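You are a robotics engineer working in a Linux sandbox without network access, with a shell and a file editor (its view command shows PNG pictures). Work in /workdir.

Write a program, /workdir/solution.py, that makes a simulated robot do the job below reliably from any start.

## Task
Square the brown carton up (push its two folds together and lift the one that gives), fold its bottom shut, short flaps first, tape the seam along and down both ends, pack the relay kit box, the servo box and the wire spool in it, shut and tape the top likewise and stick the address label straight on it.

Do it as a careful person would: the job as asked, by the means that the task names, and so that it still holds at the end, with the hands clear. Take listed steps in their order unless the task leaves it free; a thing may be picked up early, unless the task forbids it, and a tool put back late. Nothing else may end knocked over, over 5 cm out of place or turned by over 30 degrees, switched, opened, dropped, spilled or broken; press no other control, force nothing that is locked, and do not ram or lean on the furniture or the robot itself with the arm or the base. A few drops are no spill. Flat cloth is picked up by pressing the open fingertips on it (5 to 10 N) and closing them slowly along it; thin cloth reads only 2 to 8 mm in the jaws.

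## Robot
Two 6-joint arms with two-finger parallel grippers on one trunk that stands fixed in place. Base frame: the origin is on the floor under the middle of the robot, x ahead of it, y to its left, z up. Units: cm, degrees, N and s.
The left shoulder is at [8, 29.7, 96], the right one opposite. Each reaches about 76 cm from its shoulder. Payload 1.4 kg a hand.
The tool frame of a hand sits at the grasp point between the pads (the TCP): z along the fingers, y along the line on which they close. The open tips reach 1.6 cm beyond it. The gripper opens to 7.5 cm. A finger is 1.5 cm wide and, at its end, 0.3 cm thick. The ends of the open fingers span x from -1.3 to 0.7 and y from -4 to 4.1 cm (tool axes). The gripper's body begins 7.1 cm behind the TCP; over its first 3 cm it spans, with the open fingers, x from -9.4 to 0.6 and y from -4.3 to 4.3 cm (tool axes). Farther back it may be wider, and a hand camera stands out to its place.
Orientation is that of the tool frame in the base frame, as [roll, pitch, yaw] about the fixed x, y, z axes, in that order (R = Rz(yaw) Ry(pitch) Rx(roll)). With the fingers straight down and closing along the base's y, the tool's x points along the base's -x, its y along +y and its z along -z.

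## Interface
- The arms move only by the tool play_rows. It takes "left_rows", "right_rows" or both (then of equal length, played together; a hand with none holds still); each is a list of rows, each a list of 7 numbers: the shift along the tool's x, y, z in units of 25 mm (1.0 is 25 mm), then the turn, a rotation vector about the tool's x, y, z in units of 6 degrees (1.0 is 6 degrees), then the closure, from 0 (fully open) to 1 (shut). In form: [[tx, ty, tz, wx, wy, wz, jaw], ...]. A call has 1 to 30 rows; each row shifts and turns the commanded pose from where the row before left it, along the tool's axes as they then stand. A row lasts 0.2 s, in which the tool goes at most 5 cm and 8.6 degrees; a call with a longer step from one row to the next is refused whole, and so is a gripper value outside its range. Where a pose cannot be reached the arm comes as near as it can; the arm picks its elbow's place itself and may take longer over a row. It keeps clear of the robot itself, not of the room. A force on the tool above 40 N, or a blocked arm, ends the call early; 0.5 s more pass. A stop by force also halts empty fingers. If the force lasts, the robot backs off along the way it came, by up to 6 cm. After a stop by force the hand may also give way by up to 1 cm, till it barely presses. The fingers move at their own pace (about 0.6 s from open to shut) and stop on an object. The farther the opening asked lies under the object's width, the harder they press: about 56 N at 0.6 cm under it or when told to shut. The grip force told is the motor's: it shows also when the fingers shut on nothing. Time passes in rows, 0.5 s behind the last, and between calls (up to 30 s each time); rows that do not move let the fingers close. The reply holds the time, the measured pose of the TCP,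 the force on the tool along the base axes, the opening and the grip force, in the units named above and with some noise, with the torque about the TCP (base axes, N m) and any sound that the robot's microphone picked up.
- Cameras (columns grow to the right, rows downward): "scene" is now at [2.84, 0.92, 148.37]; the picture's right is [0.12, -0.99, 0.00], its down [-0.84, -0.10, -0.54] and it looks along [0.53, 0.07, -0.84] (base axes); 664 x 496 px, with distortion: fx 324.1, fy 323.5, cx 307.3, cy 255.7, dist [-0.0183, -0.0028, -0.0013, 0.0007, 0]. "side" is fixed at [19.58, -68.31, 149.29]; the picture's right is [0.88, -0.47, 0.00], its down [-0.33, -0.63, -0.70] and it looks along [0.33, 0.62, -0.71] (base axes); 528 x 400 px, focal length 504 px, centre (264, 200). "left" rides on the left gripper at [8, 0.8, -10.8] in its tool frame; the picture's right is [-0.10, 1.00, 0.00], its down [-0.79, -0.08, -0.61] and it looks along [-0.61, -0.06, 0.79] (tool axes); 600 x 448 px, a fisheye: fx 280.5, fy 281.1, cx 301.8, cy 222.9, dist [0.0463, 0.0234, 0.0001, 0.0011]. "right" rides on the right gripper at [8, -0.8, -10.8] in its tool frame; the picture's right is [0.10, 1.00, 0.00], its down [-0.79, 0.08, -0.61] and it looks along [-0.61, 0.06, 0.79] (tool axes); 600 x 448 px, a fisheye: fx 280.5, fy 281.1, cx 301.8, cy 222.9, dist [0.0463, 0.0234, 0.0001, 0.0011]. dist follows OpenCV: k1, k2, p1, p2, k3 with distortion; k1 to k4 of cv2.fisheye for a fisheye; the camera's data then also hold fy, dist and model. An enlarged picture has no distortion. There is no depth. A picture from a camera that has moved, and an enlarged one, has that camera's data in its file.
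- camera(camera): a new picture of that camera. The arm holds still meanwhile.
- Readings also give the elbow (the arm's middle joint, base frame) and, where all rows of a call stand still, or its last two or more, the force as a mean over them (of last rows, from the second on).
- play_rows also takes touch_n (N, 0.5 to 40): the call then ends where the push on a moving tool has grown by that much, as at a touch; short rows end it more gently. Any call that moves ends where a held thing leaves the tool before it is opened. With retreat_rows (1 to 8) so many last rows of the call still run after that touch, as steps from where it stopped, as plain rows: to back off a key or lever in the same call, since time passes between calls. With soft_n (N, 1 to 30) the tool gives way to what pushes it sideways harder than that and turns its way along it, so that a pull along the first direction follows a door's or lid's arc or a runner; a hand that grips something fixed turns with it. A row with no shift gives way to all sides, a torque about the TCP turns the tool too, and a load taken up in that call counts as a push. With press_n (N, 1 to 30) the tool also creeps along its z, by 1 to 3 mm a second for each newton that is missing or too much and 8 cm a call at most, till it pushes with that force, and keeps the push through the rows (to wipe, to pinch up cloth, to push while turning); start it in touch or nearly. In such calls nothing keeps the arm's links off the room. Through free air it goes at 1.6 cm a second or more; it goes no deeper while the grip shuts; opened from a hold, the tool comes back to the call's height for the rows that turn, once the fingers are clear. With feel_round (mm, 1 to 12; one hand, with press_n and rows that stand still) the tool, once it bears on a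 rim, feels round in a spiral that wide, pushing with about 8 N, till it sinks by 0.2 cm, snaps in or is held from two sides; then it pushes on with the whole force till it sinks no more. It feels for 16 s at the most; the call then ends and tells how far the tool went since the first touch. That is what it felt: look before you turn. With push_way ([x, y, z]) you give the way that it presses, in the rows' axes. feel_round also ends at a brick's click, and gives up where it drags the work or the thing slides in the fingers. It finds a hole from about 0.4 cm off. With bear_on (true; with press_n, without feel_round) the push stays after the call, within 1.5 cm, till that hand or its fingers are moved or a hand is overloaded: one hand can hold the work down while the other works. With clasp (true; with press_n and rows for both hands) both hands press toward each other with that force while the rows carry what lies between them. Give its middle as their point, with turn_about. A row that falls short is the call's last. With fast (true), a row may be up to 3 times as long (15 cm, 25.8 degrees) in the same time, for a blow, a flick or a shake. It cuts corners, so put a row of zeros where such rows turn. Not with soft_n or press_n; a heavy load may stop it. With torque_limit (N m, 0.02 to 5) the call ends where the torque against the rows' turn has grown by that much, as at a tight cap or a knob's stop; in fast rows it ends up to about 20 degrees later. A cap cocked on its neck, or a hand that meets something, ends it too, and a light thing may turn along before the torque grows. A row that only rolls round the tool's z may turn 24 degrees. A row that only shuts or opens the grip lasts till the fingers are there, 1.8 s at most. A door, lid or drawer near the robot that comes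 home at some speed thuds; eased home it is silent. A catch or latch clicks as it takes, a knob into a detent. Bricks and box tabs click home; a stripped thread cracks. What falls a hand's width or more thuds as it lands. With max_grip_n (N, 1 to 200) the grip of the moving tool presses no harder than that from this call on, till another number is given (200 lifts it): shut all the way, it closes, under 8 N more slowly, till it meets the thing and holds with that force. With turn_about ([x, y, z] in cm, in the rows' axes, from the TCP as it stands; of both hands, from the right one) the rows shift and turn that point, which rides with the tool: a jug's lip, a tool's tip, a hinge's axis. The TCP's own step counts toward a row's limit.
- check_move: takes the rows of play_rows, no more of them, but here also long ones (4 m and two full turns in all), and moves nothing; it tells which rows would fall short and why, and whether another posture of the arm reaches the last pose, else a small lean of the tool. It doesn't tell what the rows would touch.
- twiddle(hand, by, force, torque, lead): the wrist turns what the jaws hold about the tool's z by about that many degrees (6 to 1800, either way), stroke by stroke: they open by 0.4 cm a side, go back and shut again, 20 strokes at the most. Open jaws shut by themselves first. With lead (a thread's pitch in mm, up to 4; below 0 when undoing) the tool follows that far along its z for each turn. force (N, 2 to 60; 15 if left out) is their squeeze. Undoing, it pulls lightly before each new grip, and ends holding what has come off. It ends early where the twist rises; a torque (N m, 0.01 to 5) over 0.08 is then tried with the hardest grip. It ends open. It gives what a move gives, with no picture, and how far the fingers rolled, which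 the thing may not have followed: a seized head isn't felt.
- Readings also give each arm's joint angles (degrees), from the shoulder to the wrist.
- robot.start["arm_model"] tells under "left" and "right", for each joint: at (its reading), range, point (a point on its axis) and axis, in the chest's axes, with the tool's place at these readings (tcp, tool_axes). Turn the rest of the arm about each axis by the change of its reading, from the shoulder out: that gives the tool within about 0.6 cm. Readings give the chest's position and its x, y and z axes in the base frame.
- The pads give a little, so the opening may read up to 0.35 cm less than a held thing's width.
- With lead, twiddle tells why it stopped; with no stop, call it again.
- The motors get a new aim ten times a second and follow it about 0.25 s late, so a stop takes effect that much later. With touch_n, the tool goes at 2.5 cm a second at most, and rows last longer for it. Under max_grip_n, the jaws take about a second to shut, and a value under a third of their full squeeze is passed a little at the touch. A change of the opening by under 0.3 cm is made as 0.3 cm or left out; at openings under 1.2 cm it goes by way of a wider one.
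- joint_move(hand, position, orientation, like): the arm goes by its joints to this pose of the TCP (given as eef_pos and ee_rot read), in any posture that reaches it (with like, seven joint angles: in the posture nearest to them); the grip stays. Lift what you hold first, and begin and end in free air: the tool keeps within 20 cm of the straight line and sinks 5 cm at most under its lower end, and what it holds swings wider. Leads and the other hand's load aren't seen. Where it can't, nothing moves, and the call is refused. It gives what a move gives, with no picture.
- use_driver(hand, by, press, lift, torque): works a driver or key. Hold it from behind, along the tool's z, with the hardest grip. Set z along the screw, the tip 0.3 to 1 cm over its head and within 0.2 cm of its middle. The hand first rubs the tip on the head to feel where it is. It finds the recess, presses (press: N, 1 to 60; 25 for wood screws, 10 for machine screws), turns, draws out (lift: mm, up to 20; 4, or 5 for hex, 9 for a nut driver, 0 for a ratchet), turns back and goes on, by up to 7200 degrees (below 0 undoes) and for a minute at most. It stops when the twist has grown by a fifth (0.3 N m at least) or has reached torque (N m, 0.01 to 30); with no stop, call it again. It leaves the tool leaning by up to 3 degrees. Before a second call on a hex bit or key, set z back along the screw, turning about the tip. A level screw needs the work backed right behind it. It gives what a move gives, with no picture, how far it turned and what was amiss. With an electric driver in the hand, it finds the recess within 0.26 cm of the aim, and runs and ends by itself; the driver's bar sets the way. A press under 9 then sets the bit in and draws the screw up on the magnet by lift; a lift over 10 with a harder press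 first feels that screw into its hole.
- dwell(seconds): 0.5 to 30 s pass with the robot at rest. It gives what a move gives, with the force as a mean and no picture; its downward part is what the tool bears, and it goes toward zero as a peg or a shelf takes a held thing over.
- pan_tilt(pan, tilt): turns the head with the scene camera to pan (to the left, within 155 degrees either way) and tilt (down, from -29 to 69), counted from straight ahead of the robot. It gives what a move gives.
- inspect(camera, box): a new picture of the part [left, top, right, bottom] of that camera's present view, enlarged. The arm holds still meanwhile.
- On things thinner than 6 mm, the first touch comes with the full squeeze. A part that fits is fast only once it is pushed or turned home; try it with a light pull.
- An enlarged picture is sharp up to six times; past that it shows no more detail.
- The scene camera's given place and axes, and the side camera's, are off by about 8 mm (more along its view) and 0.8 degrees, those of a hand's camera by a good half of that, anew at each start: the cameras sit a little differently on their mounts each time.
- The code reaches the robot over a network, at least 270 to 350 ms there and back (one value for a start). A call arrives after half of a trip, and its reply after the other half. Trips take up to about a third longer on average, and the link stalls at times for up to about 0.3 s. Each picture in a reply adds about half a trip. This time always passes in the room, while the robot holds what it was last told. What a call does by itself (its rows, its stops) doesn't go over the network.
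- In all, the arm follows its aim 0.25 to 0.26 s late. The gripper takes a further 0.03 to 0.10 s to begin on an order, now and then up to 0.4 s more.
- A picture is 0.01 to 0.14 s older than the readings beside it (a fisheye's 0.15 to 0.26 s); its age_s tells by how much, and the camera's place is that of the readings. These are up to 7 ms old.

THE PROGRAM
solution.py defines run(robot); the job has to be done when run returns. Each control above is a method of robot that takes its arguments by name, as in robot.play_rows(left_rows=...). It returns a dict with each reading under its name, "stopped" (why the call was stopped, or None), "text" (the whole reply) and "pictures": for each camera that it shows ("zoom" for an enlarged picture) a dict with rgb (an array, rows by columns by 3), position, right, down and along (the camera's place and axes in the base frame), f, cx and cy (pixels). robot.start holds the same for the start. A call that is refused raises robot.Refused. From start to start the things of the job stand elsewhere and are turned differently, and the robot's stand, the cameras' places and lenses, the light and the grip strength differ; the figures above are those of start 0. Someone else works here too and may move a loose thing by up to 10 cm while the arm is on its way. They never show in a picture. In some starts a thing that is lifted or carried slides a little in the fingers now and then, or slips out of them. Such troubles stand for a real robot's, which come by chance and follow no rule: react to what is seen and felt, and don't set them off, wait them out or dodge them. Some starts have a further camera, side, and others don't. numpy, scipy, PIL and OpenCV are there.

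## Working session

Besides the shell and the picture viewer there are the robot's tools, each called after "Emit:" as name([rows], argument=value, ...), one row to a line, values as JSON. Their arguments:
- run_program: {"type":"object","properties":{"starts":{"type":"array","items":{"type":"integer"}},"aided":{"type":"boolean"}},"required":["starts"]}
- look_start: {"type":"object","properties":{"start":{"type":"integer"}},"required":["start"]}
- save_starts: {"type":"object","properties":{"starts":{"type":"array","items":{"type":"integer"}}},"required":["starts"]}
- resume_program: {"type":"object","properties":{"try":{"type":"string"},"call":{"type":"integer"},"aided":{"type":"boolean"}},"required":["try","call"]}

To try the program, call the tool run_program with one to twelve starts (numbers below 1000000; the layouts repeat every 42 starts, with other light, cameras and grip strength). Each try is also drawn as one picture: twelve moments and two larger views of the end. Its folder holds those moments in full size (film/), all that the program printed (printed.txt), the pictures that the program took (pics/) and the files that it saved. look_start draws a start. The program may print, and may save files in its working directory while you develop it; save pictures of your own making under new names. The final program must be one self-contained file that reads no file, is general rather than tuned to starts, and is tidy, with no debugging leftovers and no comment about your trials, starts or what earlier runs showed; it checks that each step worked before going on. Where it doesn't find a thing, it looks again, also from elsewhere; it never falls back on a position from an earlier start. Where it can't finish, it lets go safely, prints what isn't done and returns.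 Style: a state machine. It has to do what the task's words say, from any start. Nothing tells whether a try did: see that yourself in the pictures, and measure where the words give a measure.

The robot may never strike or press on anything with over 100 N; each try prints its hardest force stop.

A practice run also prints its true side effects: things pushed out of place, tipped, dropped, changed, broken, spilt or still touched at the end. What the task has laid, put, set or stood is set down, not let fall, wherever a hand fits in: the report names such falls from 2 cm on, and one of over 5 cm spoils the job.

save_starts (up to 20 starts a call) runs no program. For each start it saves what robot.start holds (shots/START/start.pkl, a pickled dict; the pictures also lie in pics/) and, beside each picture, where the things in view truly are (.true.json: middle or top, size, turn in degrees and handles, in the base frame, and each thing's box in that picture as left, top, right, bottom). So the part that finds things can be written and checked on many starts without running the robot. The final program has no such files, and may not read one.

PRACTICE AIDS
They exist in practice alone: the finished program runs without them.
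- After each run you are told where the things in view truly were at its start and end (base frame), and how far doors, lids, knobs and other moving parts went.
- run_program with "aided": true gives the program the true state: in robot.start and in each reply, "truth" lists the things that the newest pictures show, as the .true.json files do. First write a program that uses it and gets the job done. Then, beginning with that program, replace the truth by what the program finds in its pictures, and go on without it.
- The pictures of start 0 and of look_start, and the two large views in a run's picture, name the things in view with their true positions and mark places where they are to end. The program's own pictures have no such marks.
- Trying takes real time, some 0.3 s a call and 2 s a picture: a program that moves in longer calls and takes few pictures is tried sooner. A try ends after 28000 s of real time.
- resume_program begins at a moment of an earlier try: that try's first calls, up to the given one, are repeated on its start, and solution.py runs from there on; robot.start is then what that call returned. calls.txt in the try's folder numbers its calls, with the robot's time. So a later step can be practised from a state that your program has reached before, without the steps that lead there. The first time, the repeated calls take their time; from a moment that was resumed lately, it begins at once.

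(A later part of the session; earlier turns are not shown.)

```bash
cd /workdir && cat src/h_plans.py src/g_room.py src/l_run.py
```

```text
# ---------------------------------------------------------------- planning the work on the carton

SQUARING_PLACE, FLAP_PLACE, TAPING_PLACE = vec(44, -12, -90), vec(39, -4, -90), vec(42, -15, -49)     # where the arms work best
TIPPING_PLACE, PACKING_PLACE = vec(44, -10, -90), {LEFT: vec(38, -1, -130), RIGHT: vec(38, -2, -50)}
FLAP_BITE = 1.7                                         # the grasp point lies so far inside a flap's edge
FLAP_OPEN = 3.75, 6.5                                   # the jaws' opening for a flap of the standing and of the lying carton
PINCH_OPEN, PINCH_SHUT, PINCH_DEPTH = 7.2, 2.1, 3.0
WIDEST_CORNER, SAG = 135, 8
FOLD_HEIGHT = 0.87                                      # of the flat carton's fold that gives
SQUARING_HANDS = np.array([(-21, 0, 3, 1), (-24.5, -3, 7, 4), (21, 0, 3, 1), (24.5, -3, 7, 4)])       # beside the flat carton


def apply(R, v):
    return (R @ v[..., None])[..., 0]


def stations(room, carton, ideal, spread=30, beside=np.zeros((0, 4))):
    """Free places for the carton, those nearest to the ideal one first, with room if possible for some balls beside it."""
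    x, y, off = grid(np.arange(29, 66, 3), np.arange(-36, 37, 3), np.arange(-spread, spread + 1, 10))
    course = ideal[2] + off + np.round(0.5 * (np.degrees(np.arctan2(y, x)) - heading(ideal)))
    model, things = carton.but(place=vec(0, 0, 0)), room.boxes()[1:] + [PLATE]
    points, feet, hands = (part @ np.swapaxes(rz(course), 1, 2) + np.stack([x, y, 0 * x], -1)[:, None]
                           for part in (model.frame()[::3], model.feet(), beside[:, :3] + TABLE * Z))
    free = np.minimum(gap(np.insert(points, 3, 0, axis=-1), things), 3 * room.on_table(feet).min(-1) - 1.5)
    overhang = np.maximum(-room.on_table(points).min(-1), 0)
    cost = np.hypot(x - ideal[0], y - ideal[1]) / 4 + np.abs(off) / 10 + np.maximum(6 - free, 0) / 2 + overhang / 5
    if len(beside):
        cost += np.maximum(2 - gap(np.insert(hands, 3, beside[:, 3], axis=-1), things), 0)
    return [carton.but(place=vec(x[k], y[k], course[k])) for k in np.argsort(cost)[:300] if free[k] > 1.5]


def first_good(candidates, plan, good=1.0, patience=40):
    """The first candidate whose plan scores well, or else the best of those tried, with its plan."""
    best = None, None
    for count, candidate in enumerate(candidates):
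        made = plan(candidate)
        if made and (not best[1] or made.score > best[1].score):
            best = candidate, made
        if best[1] and best[1].score >= good * (1 - count / patience):
            break
    return best


def plan_sightings(room, flat, hand):
    """Poses, as unlike as can be, from which a hand's camera looks at the flat carton."""
    yaw, pitch, roll, distance = grid(range(-180, 180, 20), (35, 50, 65, 80), range(-180, 180, 30), (17, 25))
    R = pointing(yaw, pitch, roll)
    courses = Courses(hand, (flat.centre - R @ X - distance[:, None] * R[..., 2])[:, None], R[:, None], opening=7.5)
    plans = [plan for plan in courses.clear(room.boxes(), weight=0.4).ranked(len(R)) if plan.score > 1.7]
    q = courses.q[[plan.number for plan in plans], 0] * vec(1, 1, 1, 1, 1.5, 0.7)
    chosen = [np.argmin(q[:, 5])]
    for _ in range(6):
        chosen.append(np.linalg.norm(q[:, None] - q[chosen], axis=-1).min(-1).argmax())
    return [plans[k].poses[hand][0] for k in sorted(chosen, key=lambda k: q[k, 5])]


def fold_arc(flat, tip, angles):
    """The way of a fingertip that lifts the fold which gives, from where it touches."""
    angles = np.array(angles, float)[:, None]
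    return tip[..., None, :] + (WIDTH + 0.2) * ((cos(angles) - 1) * flat.R[:, 0] + np.maximum(sin(angles) - 0.035, 0) * Z)


def squared(flat):
    """The tube as it lies when it has been squared up and has sprung back."""
    return flat.but(corner=60, place=flat.place - np.r_[flat.R[:2, 0] * (1.5 + WIDTH / 2 * (1 - cos(60))), 0])


def plan_squaring(room, flat):
    """The left fingertip stands behind one fold while the right one pushes the other and lifts it."""
    if room.room_round(flat.but(corner=105)) < 0.5 or abs(wrap(flat.place[2] + 90)) > 70:
        return None
    courses = []
    for hand, tilts, opening in ((LEFT, (29, 33, 39), 0), (RIGHT, (22, 27, 33, 39), 1.3)):
        s = SIGN[hand]
        off, tilt, lean = grid((-3, -1.5, 0, 1.5, 3), tilts, range(0, 61, 10))
        R = (rz(flat.place[2] + 90) @ rx(-s * tilt) @ ry(-lean) @ DOWN)[:, None]
        tip = placed(np.stack([0 * off - s * (LENGTH + WIDTH + 3.6 + opening) / 2, off, 0 * off + 0.4], -1), flat.place)
        way = tip[:, None] + 0 * fold_arc(flat, tip, [0] * 5) if hand == LEFT else fold_arc(flat, tip, (0, 30, 60, 85, 115))
        cost = np.abs(off) / 10 + np.abs(tilt - 33) / 15 + np.abs(lean - 20) / 100
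        courses.append(Courses(hand, way - R @ TIP, R, cost, opening).clear(room.boxes()[1:]).clear(room.boxes()[:1], part=BEYOND_FINGERS))
    return best_pair(*courses, count=4)


def plan_drag(room, flat, goal):
    """Two fingertips press on the flat carton and slide it toward a goal, turning it by 45 degrees at the most."""
    angle = wrap(goal.place[2] - flat.place[2])
    goal = flat.toward(goal.but(place=vec(*goal.place[:2], flat.place[2] + angle)), 1 / np.ceil(abs(angle) / 45 + 0.01))
    course = [flat.toward(goal, share) for share in np.linspace(0, 1, 4)]
    if not room.lets_through(course):
        return None
    pairs = []
    for swing in (0, -25, 25):
        line = heading(flat.centre) / 2 + swing - (goal.place[2] - flat.place[2]) / 2
        courses = []
        for hand in HANDS:
            tips = np.array([c.centre + 9 * SIGN[hand] * rz(line + c.place[2] - flat.place[2]) @ Y for c in course])
            tips[:, 2] = TABLE + 1
            yaw, pitch = grid(range(-90, 91, 15), range(40, 91, 10))
            R = pointing(yaw, pitch)[:, None]
            courses.append(Courses(hand, tips - R @ TIP, R, (90 - pitch) / 100).clear(room.boxes(), part=BEYOND_FINGERS))
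        pairs.append(best_pair(*courses, count=8))
    return top(pairs, goal)


def flap_courses(room, hand, carton, course, wall, lift, cost=0.0):
    """Ways to hold a flap while the carton goes through a course.

    The first and last poses are clear of the flap; the second has it between the jaws, before it bends."""
    off, lean, flip = grid(np.arange(-4.5, 4.6, 1.5) * (1.5 if wall in LONG else 1), range(-75, 76, 15), (0, 180))
    course = [carton, carton] + course + course[-1:]
    axes = np.array([c.axes[4 + wall] for c in course])
    p = np.array([c.middles[4 + wall] for c in course]) + (FLAP / 2 - FLAP_BITE) * axes[..., 2]
    p[1] -= (0.3 * Z + 0.5 * axes[0, :, 2]) * bool(carton.tilt)
    p[0], p[-1] = p[1] + 4.5 * axes[0, :, 2], p[-1] + 4.3 * axes[-1, :, 2]
    p[3:-2, 2] += lift
    axes[:2] = axes[2]
    courses = Courses(hand, p + off[:, None, None] * axes[..., 0], axes @ (ry(lean) @ DOWN @ rz(flip))[:, None],
                      cost + np.abs(lean) / 150 + np.abs(off) / 20, np.r_[[FLAP_OPEN[bool(carton.tilt)]] * 2, [0.5] * (len(course) - 3), 3.4])
    for step in (2, len(course) // 2, -2):
        courses.clear(course[step].panels([4 + wall]), [step], BEYOND_FINGERS)
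        courses.clear(course[step].panels(set(range(12)) - {4 + wall}), [step], slack=0.3)
    if carton.tilt:
        courses.clear(carton.panels(set(FLAPS) - {4 + wall}), [0, 1], slack=-1.5)
    return courses.clear(room.boxes())


def plan_carry(room, carton, goal):
    """One hand takes the standing carton by an open flap and turns or slides it to the goal."""
    course = [carton.toward(goal, share) for share in np.linspace(0, 1, 7)]
    if not room.lets_through(course):
        return None
    walls = [wall for wall in WALLS if carton.flaps[wall] < 30]
    return top((flap_courses(room, hand, carton, course, wall, 0.2).best() for hand in HANDS for wall in walls), goal)


def plan_raising(room, tube, goal):
    """One hand lifts the lying carton by its upper flap, which bends up to meet the slanting hand.

    The carton hangs askew from that flap, so it lands on its near edge, short of the goal, and is then rocked upright."""
    landing = goal.but(tilt=SAG, place=goal.place - np.r_[2.7 * goal.R[:2, 1], 0])
    if room.footing(landing) < 1:
        return None
    plans = []
    for bend in (20, 30, 40, 50):
        course = [tube.toward(landing, share).but(tilt=tilt).folded([2], -SAG)
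                  for share, tilt in ((0, 90 - bend + SAG), (0.25, 50), (0.5, 33), (0.8, 18), (1, SAG), (1, SAG))]
        course = [tube.folded([2], -bend), *course, goal]
        if room.lets_through(course):
            plans += [flap_courses(room, hand, tube, course, 2, vec(1, 3, 3, 3, 3, 0.3), (bend / 48) ** 2).best() for hand in HANDS]
    return top(plans, goal)


def plan_standing(room, tube, patience=40):
    """The raising of the lying carton onto a free place."""
    ideal = vec(*FLAP_PLACE[:2], tube.place[2] / 2 - 45)
    goals = stations(room, tube.but(tilt=0), ideal, 60)[:patience + 1]
    return first_good(goals, lambda goal: plan_raising(room, tube, goal), 1.2, patience)[1]


def plan_shear(room, carton, corner):
    """The hands hold opposite flaps and shear the tube to the given corner and back to square."""
    pairs = []
    for share in (0.5, 0, 1):
        corners = np.r_[np.linspace(carton.corner, corner, 5), (corner + 90) / 2, 90]
        course = [carton.but(corner=c, place=carton.place - share * (c - carton.corner) * Z) for c in corners]
        if room.lets_through(course):
            pairs += [best_pair(flap_courses(room, LEFT, carton, course, wall, 0.1),
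                                flap_courses(room, RIGHT, carton, course, (wall + 2) % 4, 0.1), 12, course[-1])
                      for wall in WALLS if carton.outward(wall)[1] > -0.3]
    return top(pairs)


def flap_arc(carton, wall, angles, radius):
    """Points on the outside of a flap at the given angles."""
    angles, out = np.array(angles, float)[:, None], carton.outward(wall)
    return carton.hinges[4 + wall] + radius * (cos(angles) * Z - sin(angles) * out) + 0.5 * (cos(angles) * out + sin(angles) * Z)


def facing_walls(carton, walls):
    """For each hand the wall that lies on its side."""
    order = sorted(walls, key=lambda wall: -(carton.outward(wall) @ rz(heading(carton.centre) / 2))[1])
    return dict(zip(HANDS, order))


def plan_short(room, carton):
    """Each open hand folds a short flap in with one finger, then pinches it against its wall."""
    courses = []
    for hand, wall in facing_walls(carton, SHORT).items():
        off, lean, slant, flip = grid(np.arange(-4, 4.1, 1), range(-30, 31, 5), (0, 20, 40), (0, 180))
        frame, out, hinge = carton.axes[wall], carton.outward(wall), carton.hinges[4 + wall]
        pinch = hinge - ((PINCH_OPEN + PINCH_SHUT) / 2 - BOARD) * out
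        inner = np.vstack([flap_arc(carton, wall, (-25, 10, 50, 90), 5.5), pinch - PINCH_DEPTH * Z, pinch + 3 * Z])
        R = frame @ rx(-slant[:, None] * vec(1, 1, 0.8, 0.3, 0, 0.3)) @ (ry(lean) @ DOWN @ rz(flip))[:, None]
        outer = R[..., 1] * np.sign(R[..., 1] @ out)[..., None]
        p = inner + PINCH_OPEN / 2 * outer - R @ TIP + off[:, None, None] * frame[:, 0]
        cost = np.abs(off) / 20 + np.abs(lean) / 100 + slant / 200
        courses.append(Courses(hand, p, R, cost, PINCH_OPEN).clear(carton.panels([0, 2, 4, 6]), weight=1.5).clear(room.boxes()))
    return best_pair(*courses, count=10)


LONG_ANGLES, LONG_RADIUS = (-30, 0, 25, 50, 75, 90), 6.0


def plan_long(room, carton):
    """Each closed hand folds a long flap down; the last pose stands against the wall below that flap."""
    courses = []
    for hand, wall in facing_walls(carton, LONG).items():
        yaw, pitch, roll = grid(range(-180, 180, 15), range(30, 91, 10), range(-105, 106, 15))
        R = pointing(yaw, pitch, roll)[:, None]
        tips = np.vstack([flap_arc(carton, wall, LONG_ANGLES, LONG_RADIUS), flap_arc(carton, wall, [0], -0.3)])
        one = Courses(hand, tips - R @ TIP, R, np.abs(roll) / 500 + 1 + R[:, 0, :, 2] @ unit(carton.outward(wall) + Z))
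        for step, angle in ((1, 0), (3, 50), (5, 90), (6, 0)):
            flap = carton.folded(LONG, angle).panels([4 + wall])
            one.clear(flap, [step], FINGERS, 3, 0.35).clear(flap, [step], BEYOND_FINGERS)
        beyond = Box(carton.centre - 11.5 * carton.outward(wall), [30, 10, 40], carton.R)
        courses.append(one.clear([beyond] + room.boxes() + carton.panels(WALLS), part=BEYOND_FINGERS))
    return best_pair(*courses, count=6)


def plan_clasp(room, carton, goal):
    """The fingertips clasp the short walls and carry the carton; the first and last poses stand off the walls."""
    course = [carton.toward(goal, share) for share in np.linspace(0, 1, 7)]
    if not room.lets_through(course):
        return None
    course = course[:1] * 2 + course + course[-1:] * 2
    frames, lift = np.array([c.R for c in course]), np.r_[0, 0, [1.5] * 7, 0, 0][:, None] * Z
    courses = []
    for hand, wall in facing_walls(carton, SHORT).items():
        side = 2 - wall
        swing, slant, roll = grid(range(-180, 180, 15), (25, 35, 45, 55), range(-180, 180, 30))
        R = frames @ (rx(swing) @ pointing(90 + 90 * side, slant, roll))[:, None]
        off = side * (LENGTH / 2 + BOARD + np.r_[3, np.zeros(9), 3])
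        p = np.array([c.at(x, 0, -1) for c, x in zip(course, off)]) + lift - R @ TIP
        one = Courses(hand, p, R, slant / 200).clear(room.boxes())
        for step in (1, 5, 9):
            one.clear([course[step].hull()], [step], BEYOND_FINGERS, slack=0.5)
        courses.append(one)
    return best_pair(*courses, count=6, goal=goal)


def plan_move(room, carton, goal):
    """Moves the standing carton by an open flap, or clasped when it has none."""
    return (plan_carry if carton.flaps[:4].min() < 30 else plan_clasp)(room, carton, goal)


def weakest(main, *others):
    """The main plan, scored by the worst of it and of the others, which are only made when needed."""
    for other in others:
        other = main and other()
        main = other and main._replace(score=min(main.score, other.score))
    return main


# ---------------------------------------------------------------- what stands where

SOLIDS = {                                              # centre, half sizes and corner radius, in a thing's own axes
    **{name: [(half[2] * Z, half, half[0] * (name == SPOOL))] for name, (_, half) in ITEMS.items()},
    'label': [((3.4, 0, 3.8), (5.1, 6, 3.8), 0), ((0, 0, 3.8), (5.7, 3.8, 3.8), 0)],
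    'gun': [((0, 0, 2.5), (6.3, 1.1, 2.5), 0), ((12.9, 1.45, 3), (5.3, 5.3, 3), 5.3), ((19.5, -2.3, 2.9), (5, 3.6, 2.9), 1)],
    'leaflet': [((11 + 1.2 * k, 0, 2.2 + 4.4 * k), (11 - 0.4 * k, 22, 2.3), 0) for k in range(6)],
    'wall': [((0, 20, 30), (150, 20, 80), 0)],
}


class Room:
    """The places (x, y, heading) of the things, and of the table's near edge, heading across the table."""

    def __init__(self):
        self.places, self.edge = {}, None

    def boxes(self, *without):
        """The table, followed by the things on it."""
        return [Box([50, 0, TABLE - 20], [200, 200, 20])] + [box for name in self.places if name not in without for box in self.solids(name)]

    def solids(self, name):
        place = self.places[name]
        return [Box(placed(np.array(centre, float), place), half, rz(place[2]), corner) for centre, half, corner in SOLIDS[name]]

    def on_table(self, points):
        return (points - vec(*self.edge[:2], TABLE)) @ rz(self.edge[2])[:, 0]

    def footing(self, carton):
        """How far the middles of the panels that the carton rests on lie inside the table's edge."""
        return self.on_table(carton.feet()).min()

    def room_round(self, carton):
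        """How far the carton keeps from the things, the robot and the table's edge."""
        return min(gap(np.insert(carton.frame(), 3, 0, axis=-1), self.boxes()[1:] + [PLATE]), self.footing(carton) + 0.5)

    def lets_through(self, course):
        need = min(0.8, self.room_round(course[0]) - 0.3)
        return all(self.room_round(carton) > need for carton in course[1:])


class Courses:
    """Candidate courses of poses (candidate, step) for one hand, with the room (cm) that the tightest pose of each leaves.

    Six degrees of a joint's play count as a centimetre."""

    def __init__(self, hand, p, R, cost=0.0, opening=0.0, load=()):
        self.hand, self.opening, self.load = hand, opening, load
        self.p = np.broadcast_to(p, np.broadcast_shapes(p.shape, R.shape[:-1]))
        self.R = np.broadcast_to(R, self.p.shape + (3,))
        self.q, spare = inverse(hand, self.p, self.R)
        self.room = np.minimum(spare, 84 - np.abs(self.q[..., 4] - 90)).min(-1) / 6
        self.cost, self.checks = cost + 0 * self.room, []
        self.clear([PLATE])

    def clear(self, boxes, steps=slice(None), part=slice(None), weight=1.0, slack=0.0):
        """Asks that a part of the arm keeps clear of the boxes at some steps."""
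        self.checks.append((boxes, steps, part, weight, slack))
        return self

    def ranked(self, count=1, enough=2.0):
        """The best courses; the checks are made lazily, most promising courses first."""
        hope = np.minimum(self.room, enough) - self.cost
        order = [k for k in np.argsort(-hope) if self.room[k] > 0]
        found = []
        for first in range(0, len(order), 60):
            some = order[first:first + 60]
            if len(found) == count and found[-1].score >= hope[some[0]]:
                break
            balls, room = arm_balls(self.hand, self.q[some], self.opening, self.load), self.room[some]
            for boxes, steps, part, weight, slack in self.checks:
                alive = room > 0
                if alive.any():
                    room[alive] = np.minimum(room[alive], weight * (gap(balls[alive][:, steps, part], boxes).min(-1) + slack))
            alive = room > 0
            if alive.any():
                room[alive] = np.minimum(room[alive], 2 * body_gap(self.hand, self.q[some][alive], self.opening).min(-1) + 0.4)
            found += [Plan(min(r, enough) - self.cost[k], {self.hand: list(zip(self.p[k], self.R[k]))}, b, k)
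                      for k, r, b in zip(some, room, balls) if r > 0]
            found = sorted(found, key=lambda plan: -plan.score)[:count]
        return found

    def best(self, enough=2.0):
        return (self.ranked(1, enough) or [None])[0]


Plan = namedtuple('Plan', 'score poses balls number goal', defaults=(None,) * 3)     # poses: a course for each hand
FINGERS, BEYOND_TIPS, BEYOND_FINGERS = slice(TIP_BALLS, FINGER_BALLS), slice(TIP_BALLS, None), slice(FINGER_BALLS, None)


def top(plans, goal=None):
    best = max((plan for plan in plans if plan), key=lambda plan: plan.score, default=None)
    return best._replace(goal=goal) if best and goal else best


def best_pair(first, second, count, goal=None):
    """The best two courses that keep the hands apart when they are played together."""
    ones = first.ranked(count)
    twos = second.ranked(count) if ones else []
    best = None
    for a, b in sorted(((a, b) for a in ones for b in twos), key=lambda two: -two[0].score - two[1].score)[:200]:
        apart = ball_gap(a.balls, b.balls).min() - 0.5
        score = min(a.score, b.score, apart)
        if apart > 0 and (best is None or score > best.score):
            best = Plan(score, {**a.poses, **b.poses}, goal=goal)
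            if score < apart:
                break
    return best


STEP_BACK = {'tape': 'fetch_gun', 'put': 'check_in', 'shift': 'pick', 'turn_round': 'pick', 'fold_long': 'fold_short'}
PATIENCE, MOST_VISITS = 4, 24                           # failures allowed to a state, and how often it may run at all


class Machine:
    """Runs the states. After a failure it brings the hands to safety and starts that state, or the one before, over."""

    def __init__(self, job):
        self.job, self.state, self.upset = job, 'survey', False
        self.failures, self.visits = Counter(), Counter()

    def step(self):
        key = self.state, self.job.bottom_done
        self.visits[key] += 1
        if self.failures[key] >= PATIENCE or self.visits[key] > MOST_VISITS:
            return self.give_up()
        try:
            if self.upset:
                self.job.recover()
                self.upset = False
            self.state = getattr(self.job, self.state)()
        except Moved as change:
            print('%s: %s' % (self.state, change))
        except Exception as trouble:
            print('%s: %s' % (self.state, trouble))
            self.failures[key] += 1
            self.state, self.upset = STEP_BACK.get(self.state, self.state), True

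    def give_up(self):
        print('Not done: the step "%s" and those after it.' % self.state)
        self.state = None
        for action in (self.job.recover, lambda: self.job.arms.grip(HANDS, 0)):
            try:
                action()
            except Exception as trouble:
                print('While letting go: %s' % trouble)


def run(robot):
    machine = Machine(Job(robot))
    while machine.state:
        machine.step()
```

```bash
cd /workdir && cat src/j_worker.py src/i_eyes.py
```

```text
# ---------------------------------------------------------------- what all steps share

RAISED = vec(0, -10, 60, 35, 90, 0)                     # joint angles that leave the table in view
LEANING = vec(20, 40, 35, 10, 90, 0)                    # and such that uncover what lies beside the shoulder
FINDERS = {'gun': find_gun, 'label': find_label, **{name: lambda shot, name=name: find_item(shot, name) for name in ITEMS}}
Held = namedtuple('Held', 'name grip place')            # the place is where it can be set down


class Worker:
    """Looks at the carton and the things, moves the carton, and takes up and sets down things."""

    def __init__(self, robot):
        self.robot, self.room, self.carton, self.held = robot, Room(), None, {}
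        self.gun_home, self.doubted = None, np.zeros(3)
        self.arms = Arms(robot, lambda: self.room.boxes() + (self.carton.panels() if self.carton else []))
        self.eyes = Eyes(robot, self.arms)

    def raise_arms(self, *hands):
        goals = {hand: forward(hand, RAISED)[2:] for hand in hands or HANDS}
        far = {hand: goal for hand, goal in goals.items() if np.linalg.norm(goal[0] - self.arms.aim[hand][0]) > 3}
        if far:
            self.arms.travel(far)
        for hand in goals:
            self.arms.resettle(hand)

    def look(self, *guesses, refolded=False):
        """Finds how the carton stands, close to a guess if it can, else by a search of the table; returns the picture."""
        guesses = guesses or (self.carton,)
        for attempt in range(4):
            centre = guesses[0].centre
            fit = CartonFit(self.eyes.close_up(centre, 24), centre)
            seen = max((fit.best(guess, guess.loose_flaps(refolded)) for guess in guesses), key=fit.score)
            if fit.doubt(seen) < 0.2 and np.linalg.norm(seen.centre - centre) < 6:
                self.carton = seen
                return fit.shot
            self.raise_arms()
            pan = heading(centre) + (0, 25, -25, 0)[attempt]
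            guesses = (seen,) if fit.doubt(seen) < 0.2 else find_carton(self.eyes.turn_head(pan, 57), self.carton) or guesses
        raise Failed('the carton is not to be made out')

    def still_there(self):
        """Looks again when the hands have come near, as the carton may have been moved meanwhile."""
        before = self.carton
        fit = CartonFit(self.eyes.close_up(before.centre, 24), before.centre)
        seen = fit.best(before, rigid=True)
        if np.abs(seen.points - before.points)[WALLS].max() > 1.3 and fit.score(seen) > fit.score(before) + 15:
            self.carton = seen
            raise Moved('the carton has been moved')

    def views(self):
        """Pictures of the table: wide ones from side to side, enlarged ones, and such with an arm out of the way."""
        for pan in (0, 40, -40):
            yield self.eyes.turn_head(pan, 57)
        for x, y in ((32, 20), (56, 16), (44, -14), (46, -46), (60, 44)):
            yield self.eyes.close_up(vec(x, y, TABLE), 23)
        for hand in (RIGHT, LEFT):
            self.arms.travel({hand: forward(hand, LEANING)[2:]})
            yield self.eyes.turn_head(70 * SIGN[hand], 57)
            yield self.eyes.close_up(vec(16, 55 * SIGN[hand], TABLE), 23)
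            self.raise_arms(hand)

    def find(self, name):
        """Looks for a thing where it was last seen, then all round; behind the carton it counts as being where it was."""
        self.raise_arms()
        finder, last = FINDERS[name], self.room.places.get(name)

        def closely(rough):
            return finder(self.eyes.close_up(placed(ROLL * 0.7 if name == 'gun' else 3 * Z, rough), 19 if name == 'gun' else 14))

        place = None if last is None else closely(last)
        hidden = last is not None and self.eyes.view.hides(self.carton.hull(), placed(3 * Z, last))
        if place is None:
            rough = first_found(map(finder, islice(self.views(), 2 if hidden else None)))
            if rough is None and not hidden:
                raise Failed('the %s is not to be seen' % name)
            place = last if rough is None else first_found((closely(rough), rough))
        self.room.places[name] = place

    def close_look(self, hand, name):
        """How far a thing lies from where it is thought to be, as the hand above it sees it."""
        place = self.room.places[name]
        seen = find_near(self.eyes.from_hand(hand), name, place)
        off = np.zeros(3) if seen is None else seen - place
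        if seen is None or np.linalg.norm(off[:2]) > 2.5 or abs(off[2]) > 20:
            doubted, self.doubted = self.doubted, place
            if np.linalg.norm(doubted[:2] - place[:2]) > 1:
                raise Moved('the %s is not where it was' % name)
        return off * (X + Y)

    # -- moving the carton

    def approach(self, plan, jaw):
        self.arms.travel({hand: poses[0] for hand, poses in plan.poses.items()}, jaw)
        self.still_there()

    def play(self, plan, steps, **options):
        return self.arms.follow([{hand: poses[k] for hand, poses in plan.poses.items()} for k in steps], **options)

    def by_flaps(self, plan, pause=None, seconds=0):
        """Takes hold of flaps, goes through the plan and lets go."""
        hands, count, before = list(plan.poses), len(next(iter(plan.poses.values()))), self.carton
        self.approach(plan, 1 - FLAP_OPEN[bool(before.tilt)] / 7.5)
        self.play(plan, [1], step=1.2)
        if before.tilt:
            self.arms.grip(hands, 0.7)
            self.play(plan, [2], step=0.5, jaws=dict.fromkeys(hands, 0.82), jaws_over=(0, 0.6))
        held = self.arms.grip(hands, 1) > 0.1
        if held:
            self.play(plan, range(2, pause or count - 1), step=1.5)
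            if pause:
                self.arms.wait(seconds)
                self.play(plan, range(pause, count - 1), step=1.5)
            self.carton = plan.goal
        self.arms.grip(hands, 0.55)
        self.play(plan, [-1 if held else 0], step=1.5)
        self.raise_arms(*hands)
        self.look(*((self.carton, before) if before.tilt else ()))
        if not held:
            raise Failed('the flap was missed')

    def by_clasp(self, plan):
        """Carries the carton between the fingertips."""
        self.approach(plan, 1)
        self.play(plan, [1], step=0.6)
        courses = [{hand: poses[k] for hand, poses in plan.poses.items()} for k in range(1, len(plan.poses[LEFT]) - 1)]
        force = 9 if self.carton.flaps[4:].min() > 80 or self.carton.flaps[:4].min() > 80 else 4
        self.arms.follow([{hand: pressing(hand, pose, force * unit(poses[OTHER[hand]][0] - pose[0])) for hand, pose in poses.items()}
                          for poses in courses], step=1)
        self.carton = plan.goal
        self.play(plan, [-2, -1], step=0.6)
        self.raise_arms()
        self.look()

    def bring(self, ideal, plan, good=1.0, spread=30):
        """Takes the carton to a place where `plan` can be done, if it isn't at one, and returns that plan."""
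        for attempt in range(4):
            self.carton = self.carton.facing(ideal[2])
            made = plan(self.carton)
            if attempt == 3 or made and made.score >= good:
                break
            _, way = first_good(stations(self.room, self.carton, ideal, spread),
                                lambda goal: weakest(plan_move(self.room, self.carton, goal), lambda: plan(goal)), good + 0.4)
            if not way and not made:
                halfway = self.carton.toward(self.carton.but(place=ideal), 0.5)
                _, way = first_good(stations(self.room, self.carton, halfway.place, 10), lambda goal: plan_move(self.room, self.carton, goal))
            if not way or made and made.score > way.score - 0.3:
                break
            (self.by_flaps if len(way.poses) == 1 else self.by_clasp)(way)
            good = min(good, way.score / 2)
        if not made:
            raise Failed('there is no room to work on the carton')
        return made

    # -- taking up and setting down

    def take_up(self, hand, name, grip, poses, width):
        """Goes down through the first two poses and shuts the jaws on a thing of that width."""
        arms = self.arms
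        arms.travel({hand: poses[0]}, 0.2 if name == 'gun' else 0)
        off = self.close_look(hand, name)
        arms.line(hand, *[(p + off, R) for p, R in poses[:2]], step=1)
        if not (2 * ITEMS[SPOOL][1][2] if name == SPOOL else width) - 0.7 < arms.grip([hand], 1) < width + 0.7:
            arms.grip([hand], 0)
            arms.line(hand, poses[0], step=1.5)
            raise Failed('the %s was missed' % name)
        self.held[hand] = Held(name, grip, self.room.places.pop(name) + off)
        arms.load[hand] = in_tool(grip, GUN_BALLS + vec(0, 0, 0, 1.5) if name == 'gun' else item_balls(name))

    def let_go(self, hand, opening):
        self.arms.grip([hand], max(0, 1 - opening / 7.5))
        self.arms.load[hand] = ()
        return self.held.pop(hand)

    def check_hold(self, hand):
        if self.arms.opening(hand) < 1:
            raise Failed('the %s has slipped from the hand' % self.let_go(hand, 7.5).name)

    def take_gun(self, grip):
        place = self.room.places['gun']
        grasp = gun_grasp(place, grip)
        self.take_up(RIGHT, 'gun', grip, [backed(grasp, 7), grasp], 2 * HANDLE[1])
        self.gun_home = place if self.gun_home is None else self.gun_home
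        self.arms.line(RIGHT, laden(gun_grasp(self.held[RIGHT].place, grip, 3), grip), step=0.7)

    def lay_gun(self, place):
        """Lowers the gun from just above a place, until the table bears it, and lets go."""
        grip = self.held[RIGHT].grip
        self.arms.line(RIGHT, laden(gun_grasp(place, grip, 2.5), grip), step=1)
        self.check_hold(RIGHT)
        self.arms.line(RIGHT, laden(gun_grasp(place, grip), grip, 0.5), gun_grasp(place, grip, -0.2), step=0.4)
        self.let_go(RIGHT, 6)
        self.room.places['gun'] = place
        self.arms.line(RIGHT, backed(gun_grasp(place, grip), 7), step=1.5)

    def move_gun(self, goal):
        plan = plan_gun_move(self.room, self.carton, self.room.places['gun'], goal)
        if not plan:
            raise Failed('there is no room to move the gun')
        self.take_gun(plan.goal)
        self.arms.line(RIGHT, *[laden(pose, plan.goal) for pose in plan.poses[RIGHT][2:-2]], step=1.2)
        self.lay_gun(goal)
        self.find('gun')

    def set_down(self, hand, place=None):
        """Sets down what a hand holds, at a place or else where it was taken from."""
        name, grip, home = self.held[hand]
        place = home if place is None else place
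        if name == 'gun':
            self.arms.travel({RIGHT: laden(gun_grasp(place, grip, 7), grip)})
            self.lay_gun(place)
        else:
            plan = plan_pick(self.room, self.carton, name, hand, grip, place)
            if not plan:
                raise Failed('there is no room to set the %s down' % name)
            self.arms.travel({hand: plan.poses[hand][2]})
            self.check_hold(hand)
            self.arms.line(hand, plan.poses[hand][1], step=0.7)
            self.let_go(hand, 7.5)
            self.room.places[name] = place
            self.arms.line(hand, plan.poses[hand][0], step=1.5)

    def recover(self):
        """Takes the push off the work, lifts the hands, sets down what they hold and looks at the carton."""
        arms = self.arms
        low = {hand: arms.pose(hand) for hand in HANDS if arms.point(hand)[2] < TABLE + 24}
        if RIGHT in low and RIGHT in self.held and self.held[RIGHT].name == 'gun':
            low[RIGHT] = laden(low[RIGHT], self.held[RIGHT].grip)
        if low:
            on_flaps = {hand: 0.7 for hand in low if 0.15 < arms.opening(hand) < 0.6}
            arms.follow([low], step=0.7, jaws=on_flaps)
            arms.follow([{hand: (p + 7 * Z, R) for hand, (p, R) in low.items()}], step=1)
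        for hand in list(self.held):
            self.check_hold(hand)
            self.set_down(hand)
        self.raise_arms()
        if self.carton:
            self.look(refolded=True)


class Stroke:
    """Runs the gun's roller over the carton: x counts toward its far end and z from its top."""

    def __init__(self, arms, eyes, carton):
        self.arms, self.eyes, self.carton = arms, eyes, carton
        self.side, self.aside, self.heard = 0.0, 0.0, ''        # aside: how far the roller is beside its reading

    def roller(self):
        return self.arms.point(RIGHT, in_tool(WORK_GRIP, ROLLER))

    def sight(self):
        """Sees by how much the roller is off the seam beyond what the arm's readings tell."""
        off = find_roller(self.eyes.close_up(self.roller(), 14), self.roller(), self.arms.pose(RIGHT)[1] @ WORK_GRIP.R[2])
        if off is not None:
            self.step_aside(self.aside - off @ self.carton.R[:, 1])

    def step_aside(self, by):
        self.side, self.aside = self.side + by, self.aside - by

    def command(self, x, z, steepness, push=(0, 0)):
        pose = laden(gun_pose(self.carton, x, self.side, z, steepness), WORK_GRIP)
        return pressing(RIGHT, pose, self.carton.R @ vec(push[0], 0, push[1]), in_tool(WORK_GRIP, ROLLER))

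    def go(self, x, z, steepness, push=(0, 0), step=0.5):
        """Goes there, pushing along x and z with so many newtons, and returns the x and z that it got to."""
        if not self.arms.line(RIGHT, self.command(x, z, steepness, push), step=step):
            raise Failed('the gun is held up')
        self.heard += ''.join(re.findall('heard:.*', self.arms.reply['text']))
        x, y, z = (self.roller() - self.carton.on_top(0, 0)) @ self.carton.R
        self.side = np.clip(self.side - 0.35 * np.clip(y + self.aside, -1, 1), -4, 4)
        return x, z

    def up_far_end(self):
        """Rolls up the far wall, lifts over its edge and starts along the top; returns the height of the top."""
        for push, shift in ((7, 0), (9, 1.3), (9, -2.6)):
            self.step_aside(shift)
            self.go(15, -TAPE_DOWN, FAR_WALL, step=1)
            self.go(14, -TAPE_DOWN, FAR_WALL)
            x, _ = self.go(12, -TAPE_DOWN, FAR_WALL, (-push, 0))
            wall, _ = self.go(x, -1.4, FAR_WALL, (-push, 0))
            if 'rip' in self.heard:
                break
        else:
            raise Failed('the tape does not stick')
        self.go(wall, -0.3, FAR_WALL, (-5, 0))
        self.go(wall, 0.3, FAR_WALL, (-3, 0))
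        self.go(wall + 1, 0.6, FAR_WALL)
        self.go(wall + 1, 2.9, FAR_WALL)
        x, _ = self.go(wall - 0.9, 2.9, FAR_WALL)
        _, z = self.go(2 * wall - 2.2 - x, 1, FAR_WALL - 2, (0, -3))
        z = self.along([wall - 1.6, wall - 3.2], [FAR_WALL - 3, FAR_WALL - 6], z)
        self.sight()
        return self.along((5, 3), (82, FIRST_STRETCH), z)

    def along(self, places, slopes, z):
        """Rolls along the top, each step pressing anew from the height that it has found."""
        for x, steepness in zip(places, slopes):
            _, z = self.go(x, z, steepness, (0, -8), 0.7)
        return z

    def down_near_end(self, z):
        level, edge = self.along(np.linspace(1, -7, 5), np.linspace(FIRST_STRETCH, NEAR_WALL, 6)[1:], z), -7
        for along in np.arange(-8, -16, -0.5):
            x, z = self.go(along, level, NEAR_WALL, (0, -8 if along > -10 else -7))
            edge = x if z > level - 0.25 else edge
            if z < level - 0.8:
                break
        for push, shift in ((7, 0), (9, 1.3), (9, -2.6)):
            self.step_aside(shift)
            self.go(edge - 2.4, level - 2.6, NEAR_WALL)
            self.heard = ''
            wall, _ = self.go(edge - 1.6, level - 2.8, NEAR_WALL, (push, 0))
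            self.go(wall, level - 1.5 - TAPE_DOWN, NEAR_WALL, (push, 0))
            if 'rip' in self.heard:
                break
        stuck = 'rip' in self.heard
        for steepness in (40, 48, CUTTING, CUTTING + 8):
            if self.heard.rfind('snap') <= self.heard.rfind('rip'):
                self.go(wall, level - 1.5 - TAPE_DOWN, steepness, (5, 0))
        for x, z, steepness in GUN_COURSE[-2:]:
            self.go(x, z, steepness, step=1)
        return stuck and self.heard.rfind('snap') > self.heard.rfind('rip')


class Eyes:
    """Takes pictures with the head camera and the hand cameras."""

    def __init__(self, robot, arms):
        self.robot, self.arms = robot, arms
        self.mount, self.grey, self.view = np.zeros(6), None, None
        self.hand_mounts = dict.fromkeys(HANDS, np.zeros(6))

    def _shot(self, picture):
        balls = np.vstack([self.arms.balls(hand) for hand in HANDS])
        return Shot(picture, self.mount, self.grey, balls + vec(0, 0, 0, 0.8))

    def turn_head(self, pan, tilt):
        self.robot.pan_tilt(pan=float(pan), tilt=float(np.clip(tilt, 30, 68)))
        self.view = self._shot(self.robot.camera(camera='scene')['pictures']['scene'])
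        self.grey = self.view.grey
        return self.view

    def calibrate(self):
        """Looks round, finds how the camera sits on its mount and returns the pictures."""
        shots = [self.turn_head(pan, tilt) for pan, tilt in ((0, 57), (0, 36), (32, 62), (-32, 62))]
        self.mount = find_mount(shots, shots[0].free)
        return [shot.mounted(self.mount) for shot in shots]

    def close_up(self, point, radius):
        """An enlarged picture of what lies within the radius of a point."""
        way = unit(point - self.view.origin)
        if way @ self.view.axes[2] < cos(16):
            self.turn_head(heading(way), np.degrees(np.arcsin(-way[2])))
        middle, half = self.view.pixels(point), radius * self.view.scale(point) * vec(1.33, 1)
        box = np.clip([middle - half, middle + half], 0, (self.view.width, self.view.height))
        return self._shot(self.robot.inspect(camera='scene', box=[int(v) for v in box.ravel()])['pictures']['zoom'])

    def from_hand(self, hand):
        shot = Shot(self.robot.camera(camera=hand)['pictures'][hand], self.hand_mounts[hand])
        return shot.carried(self.arms.reading(hand), self.arms.pose(hand))
```

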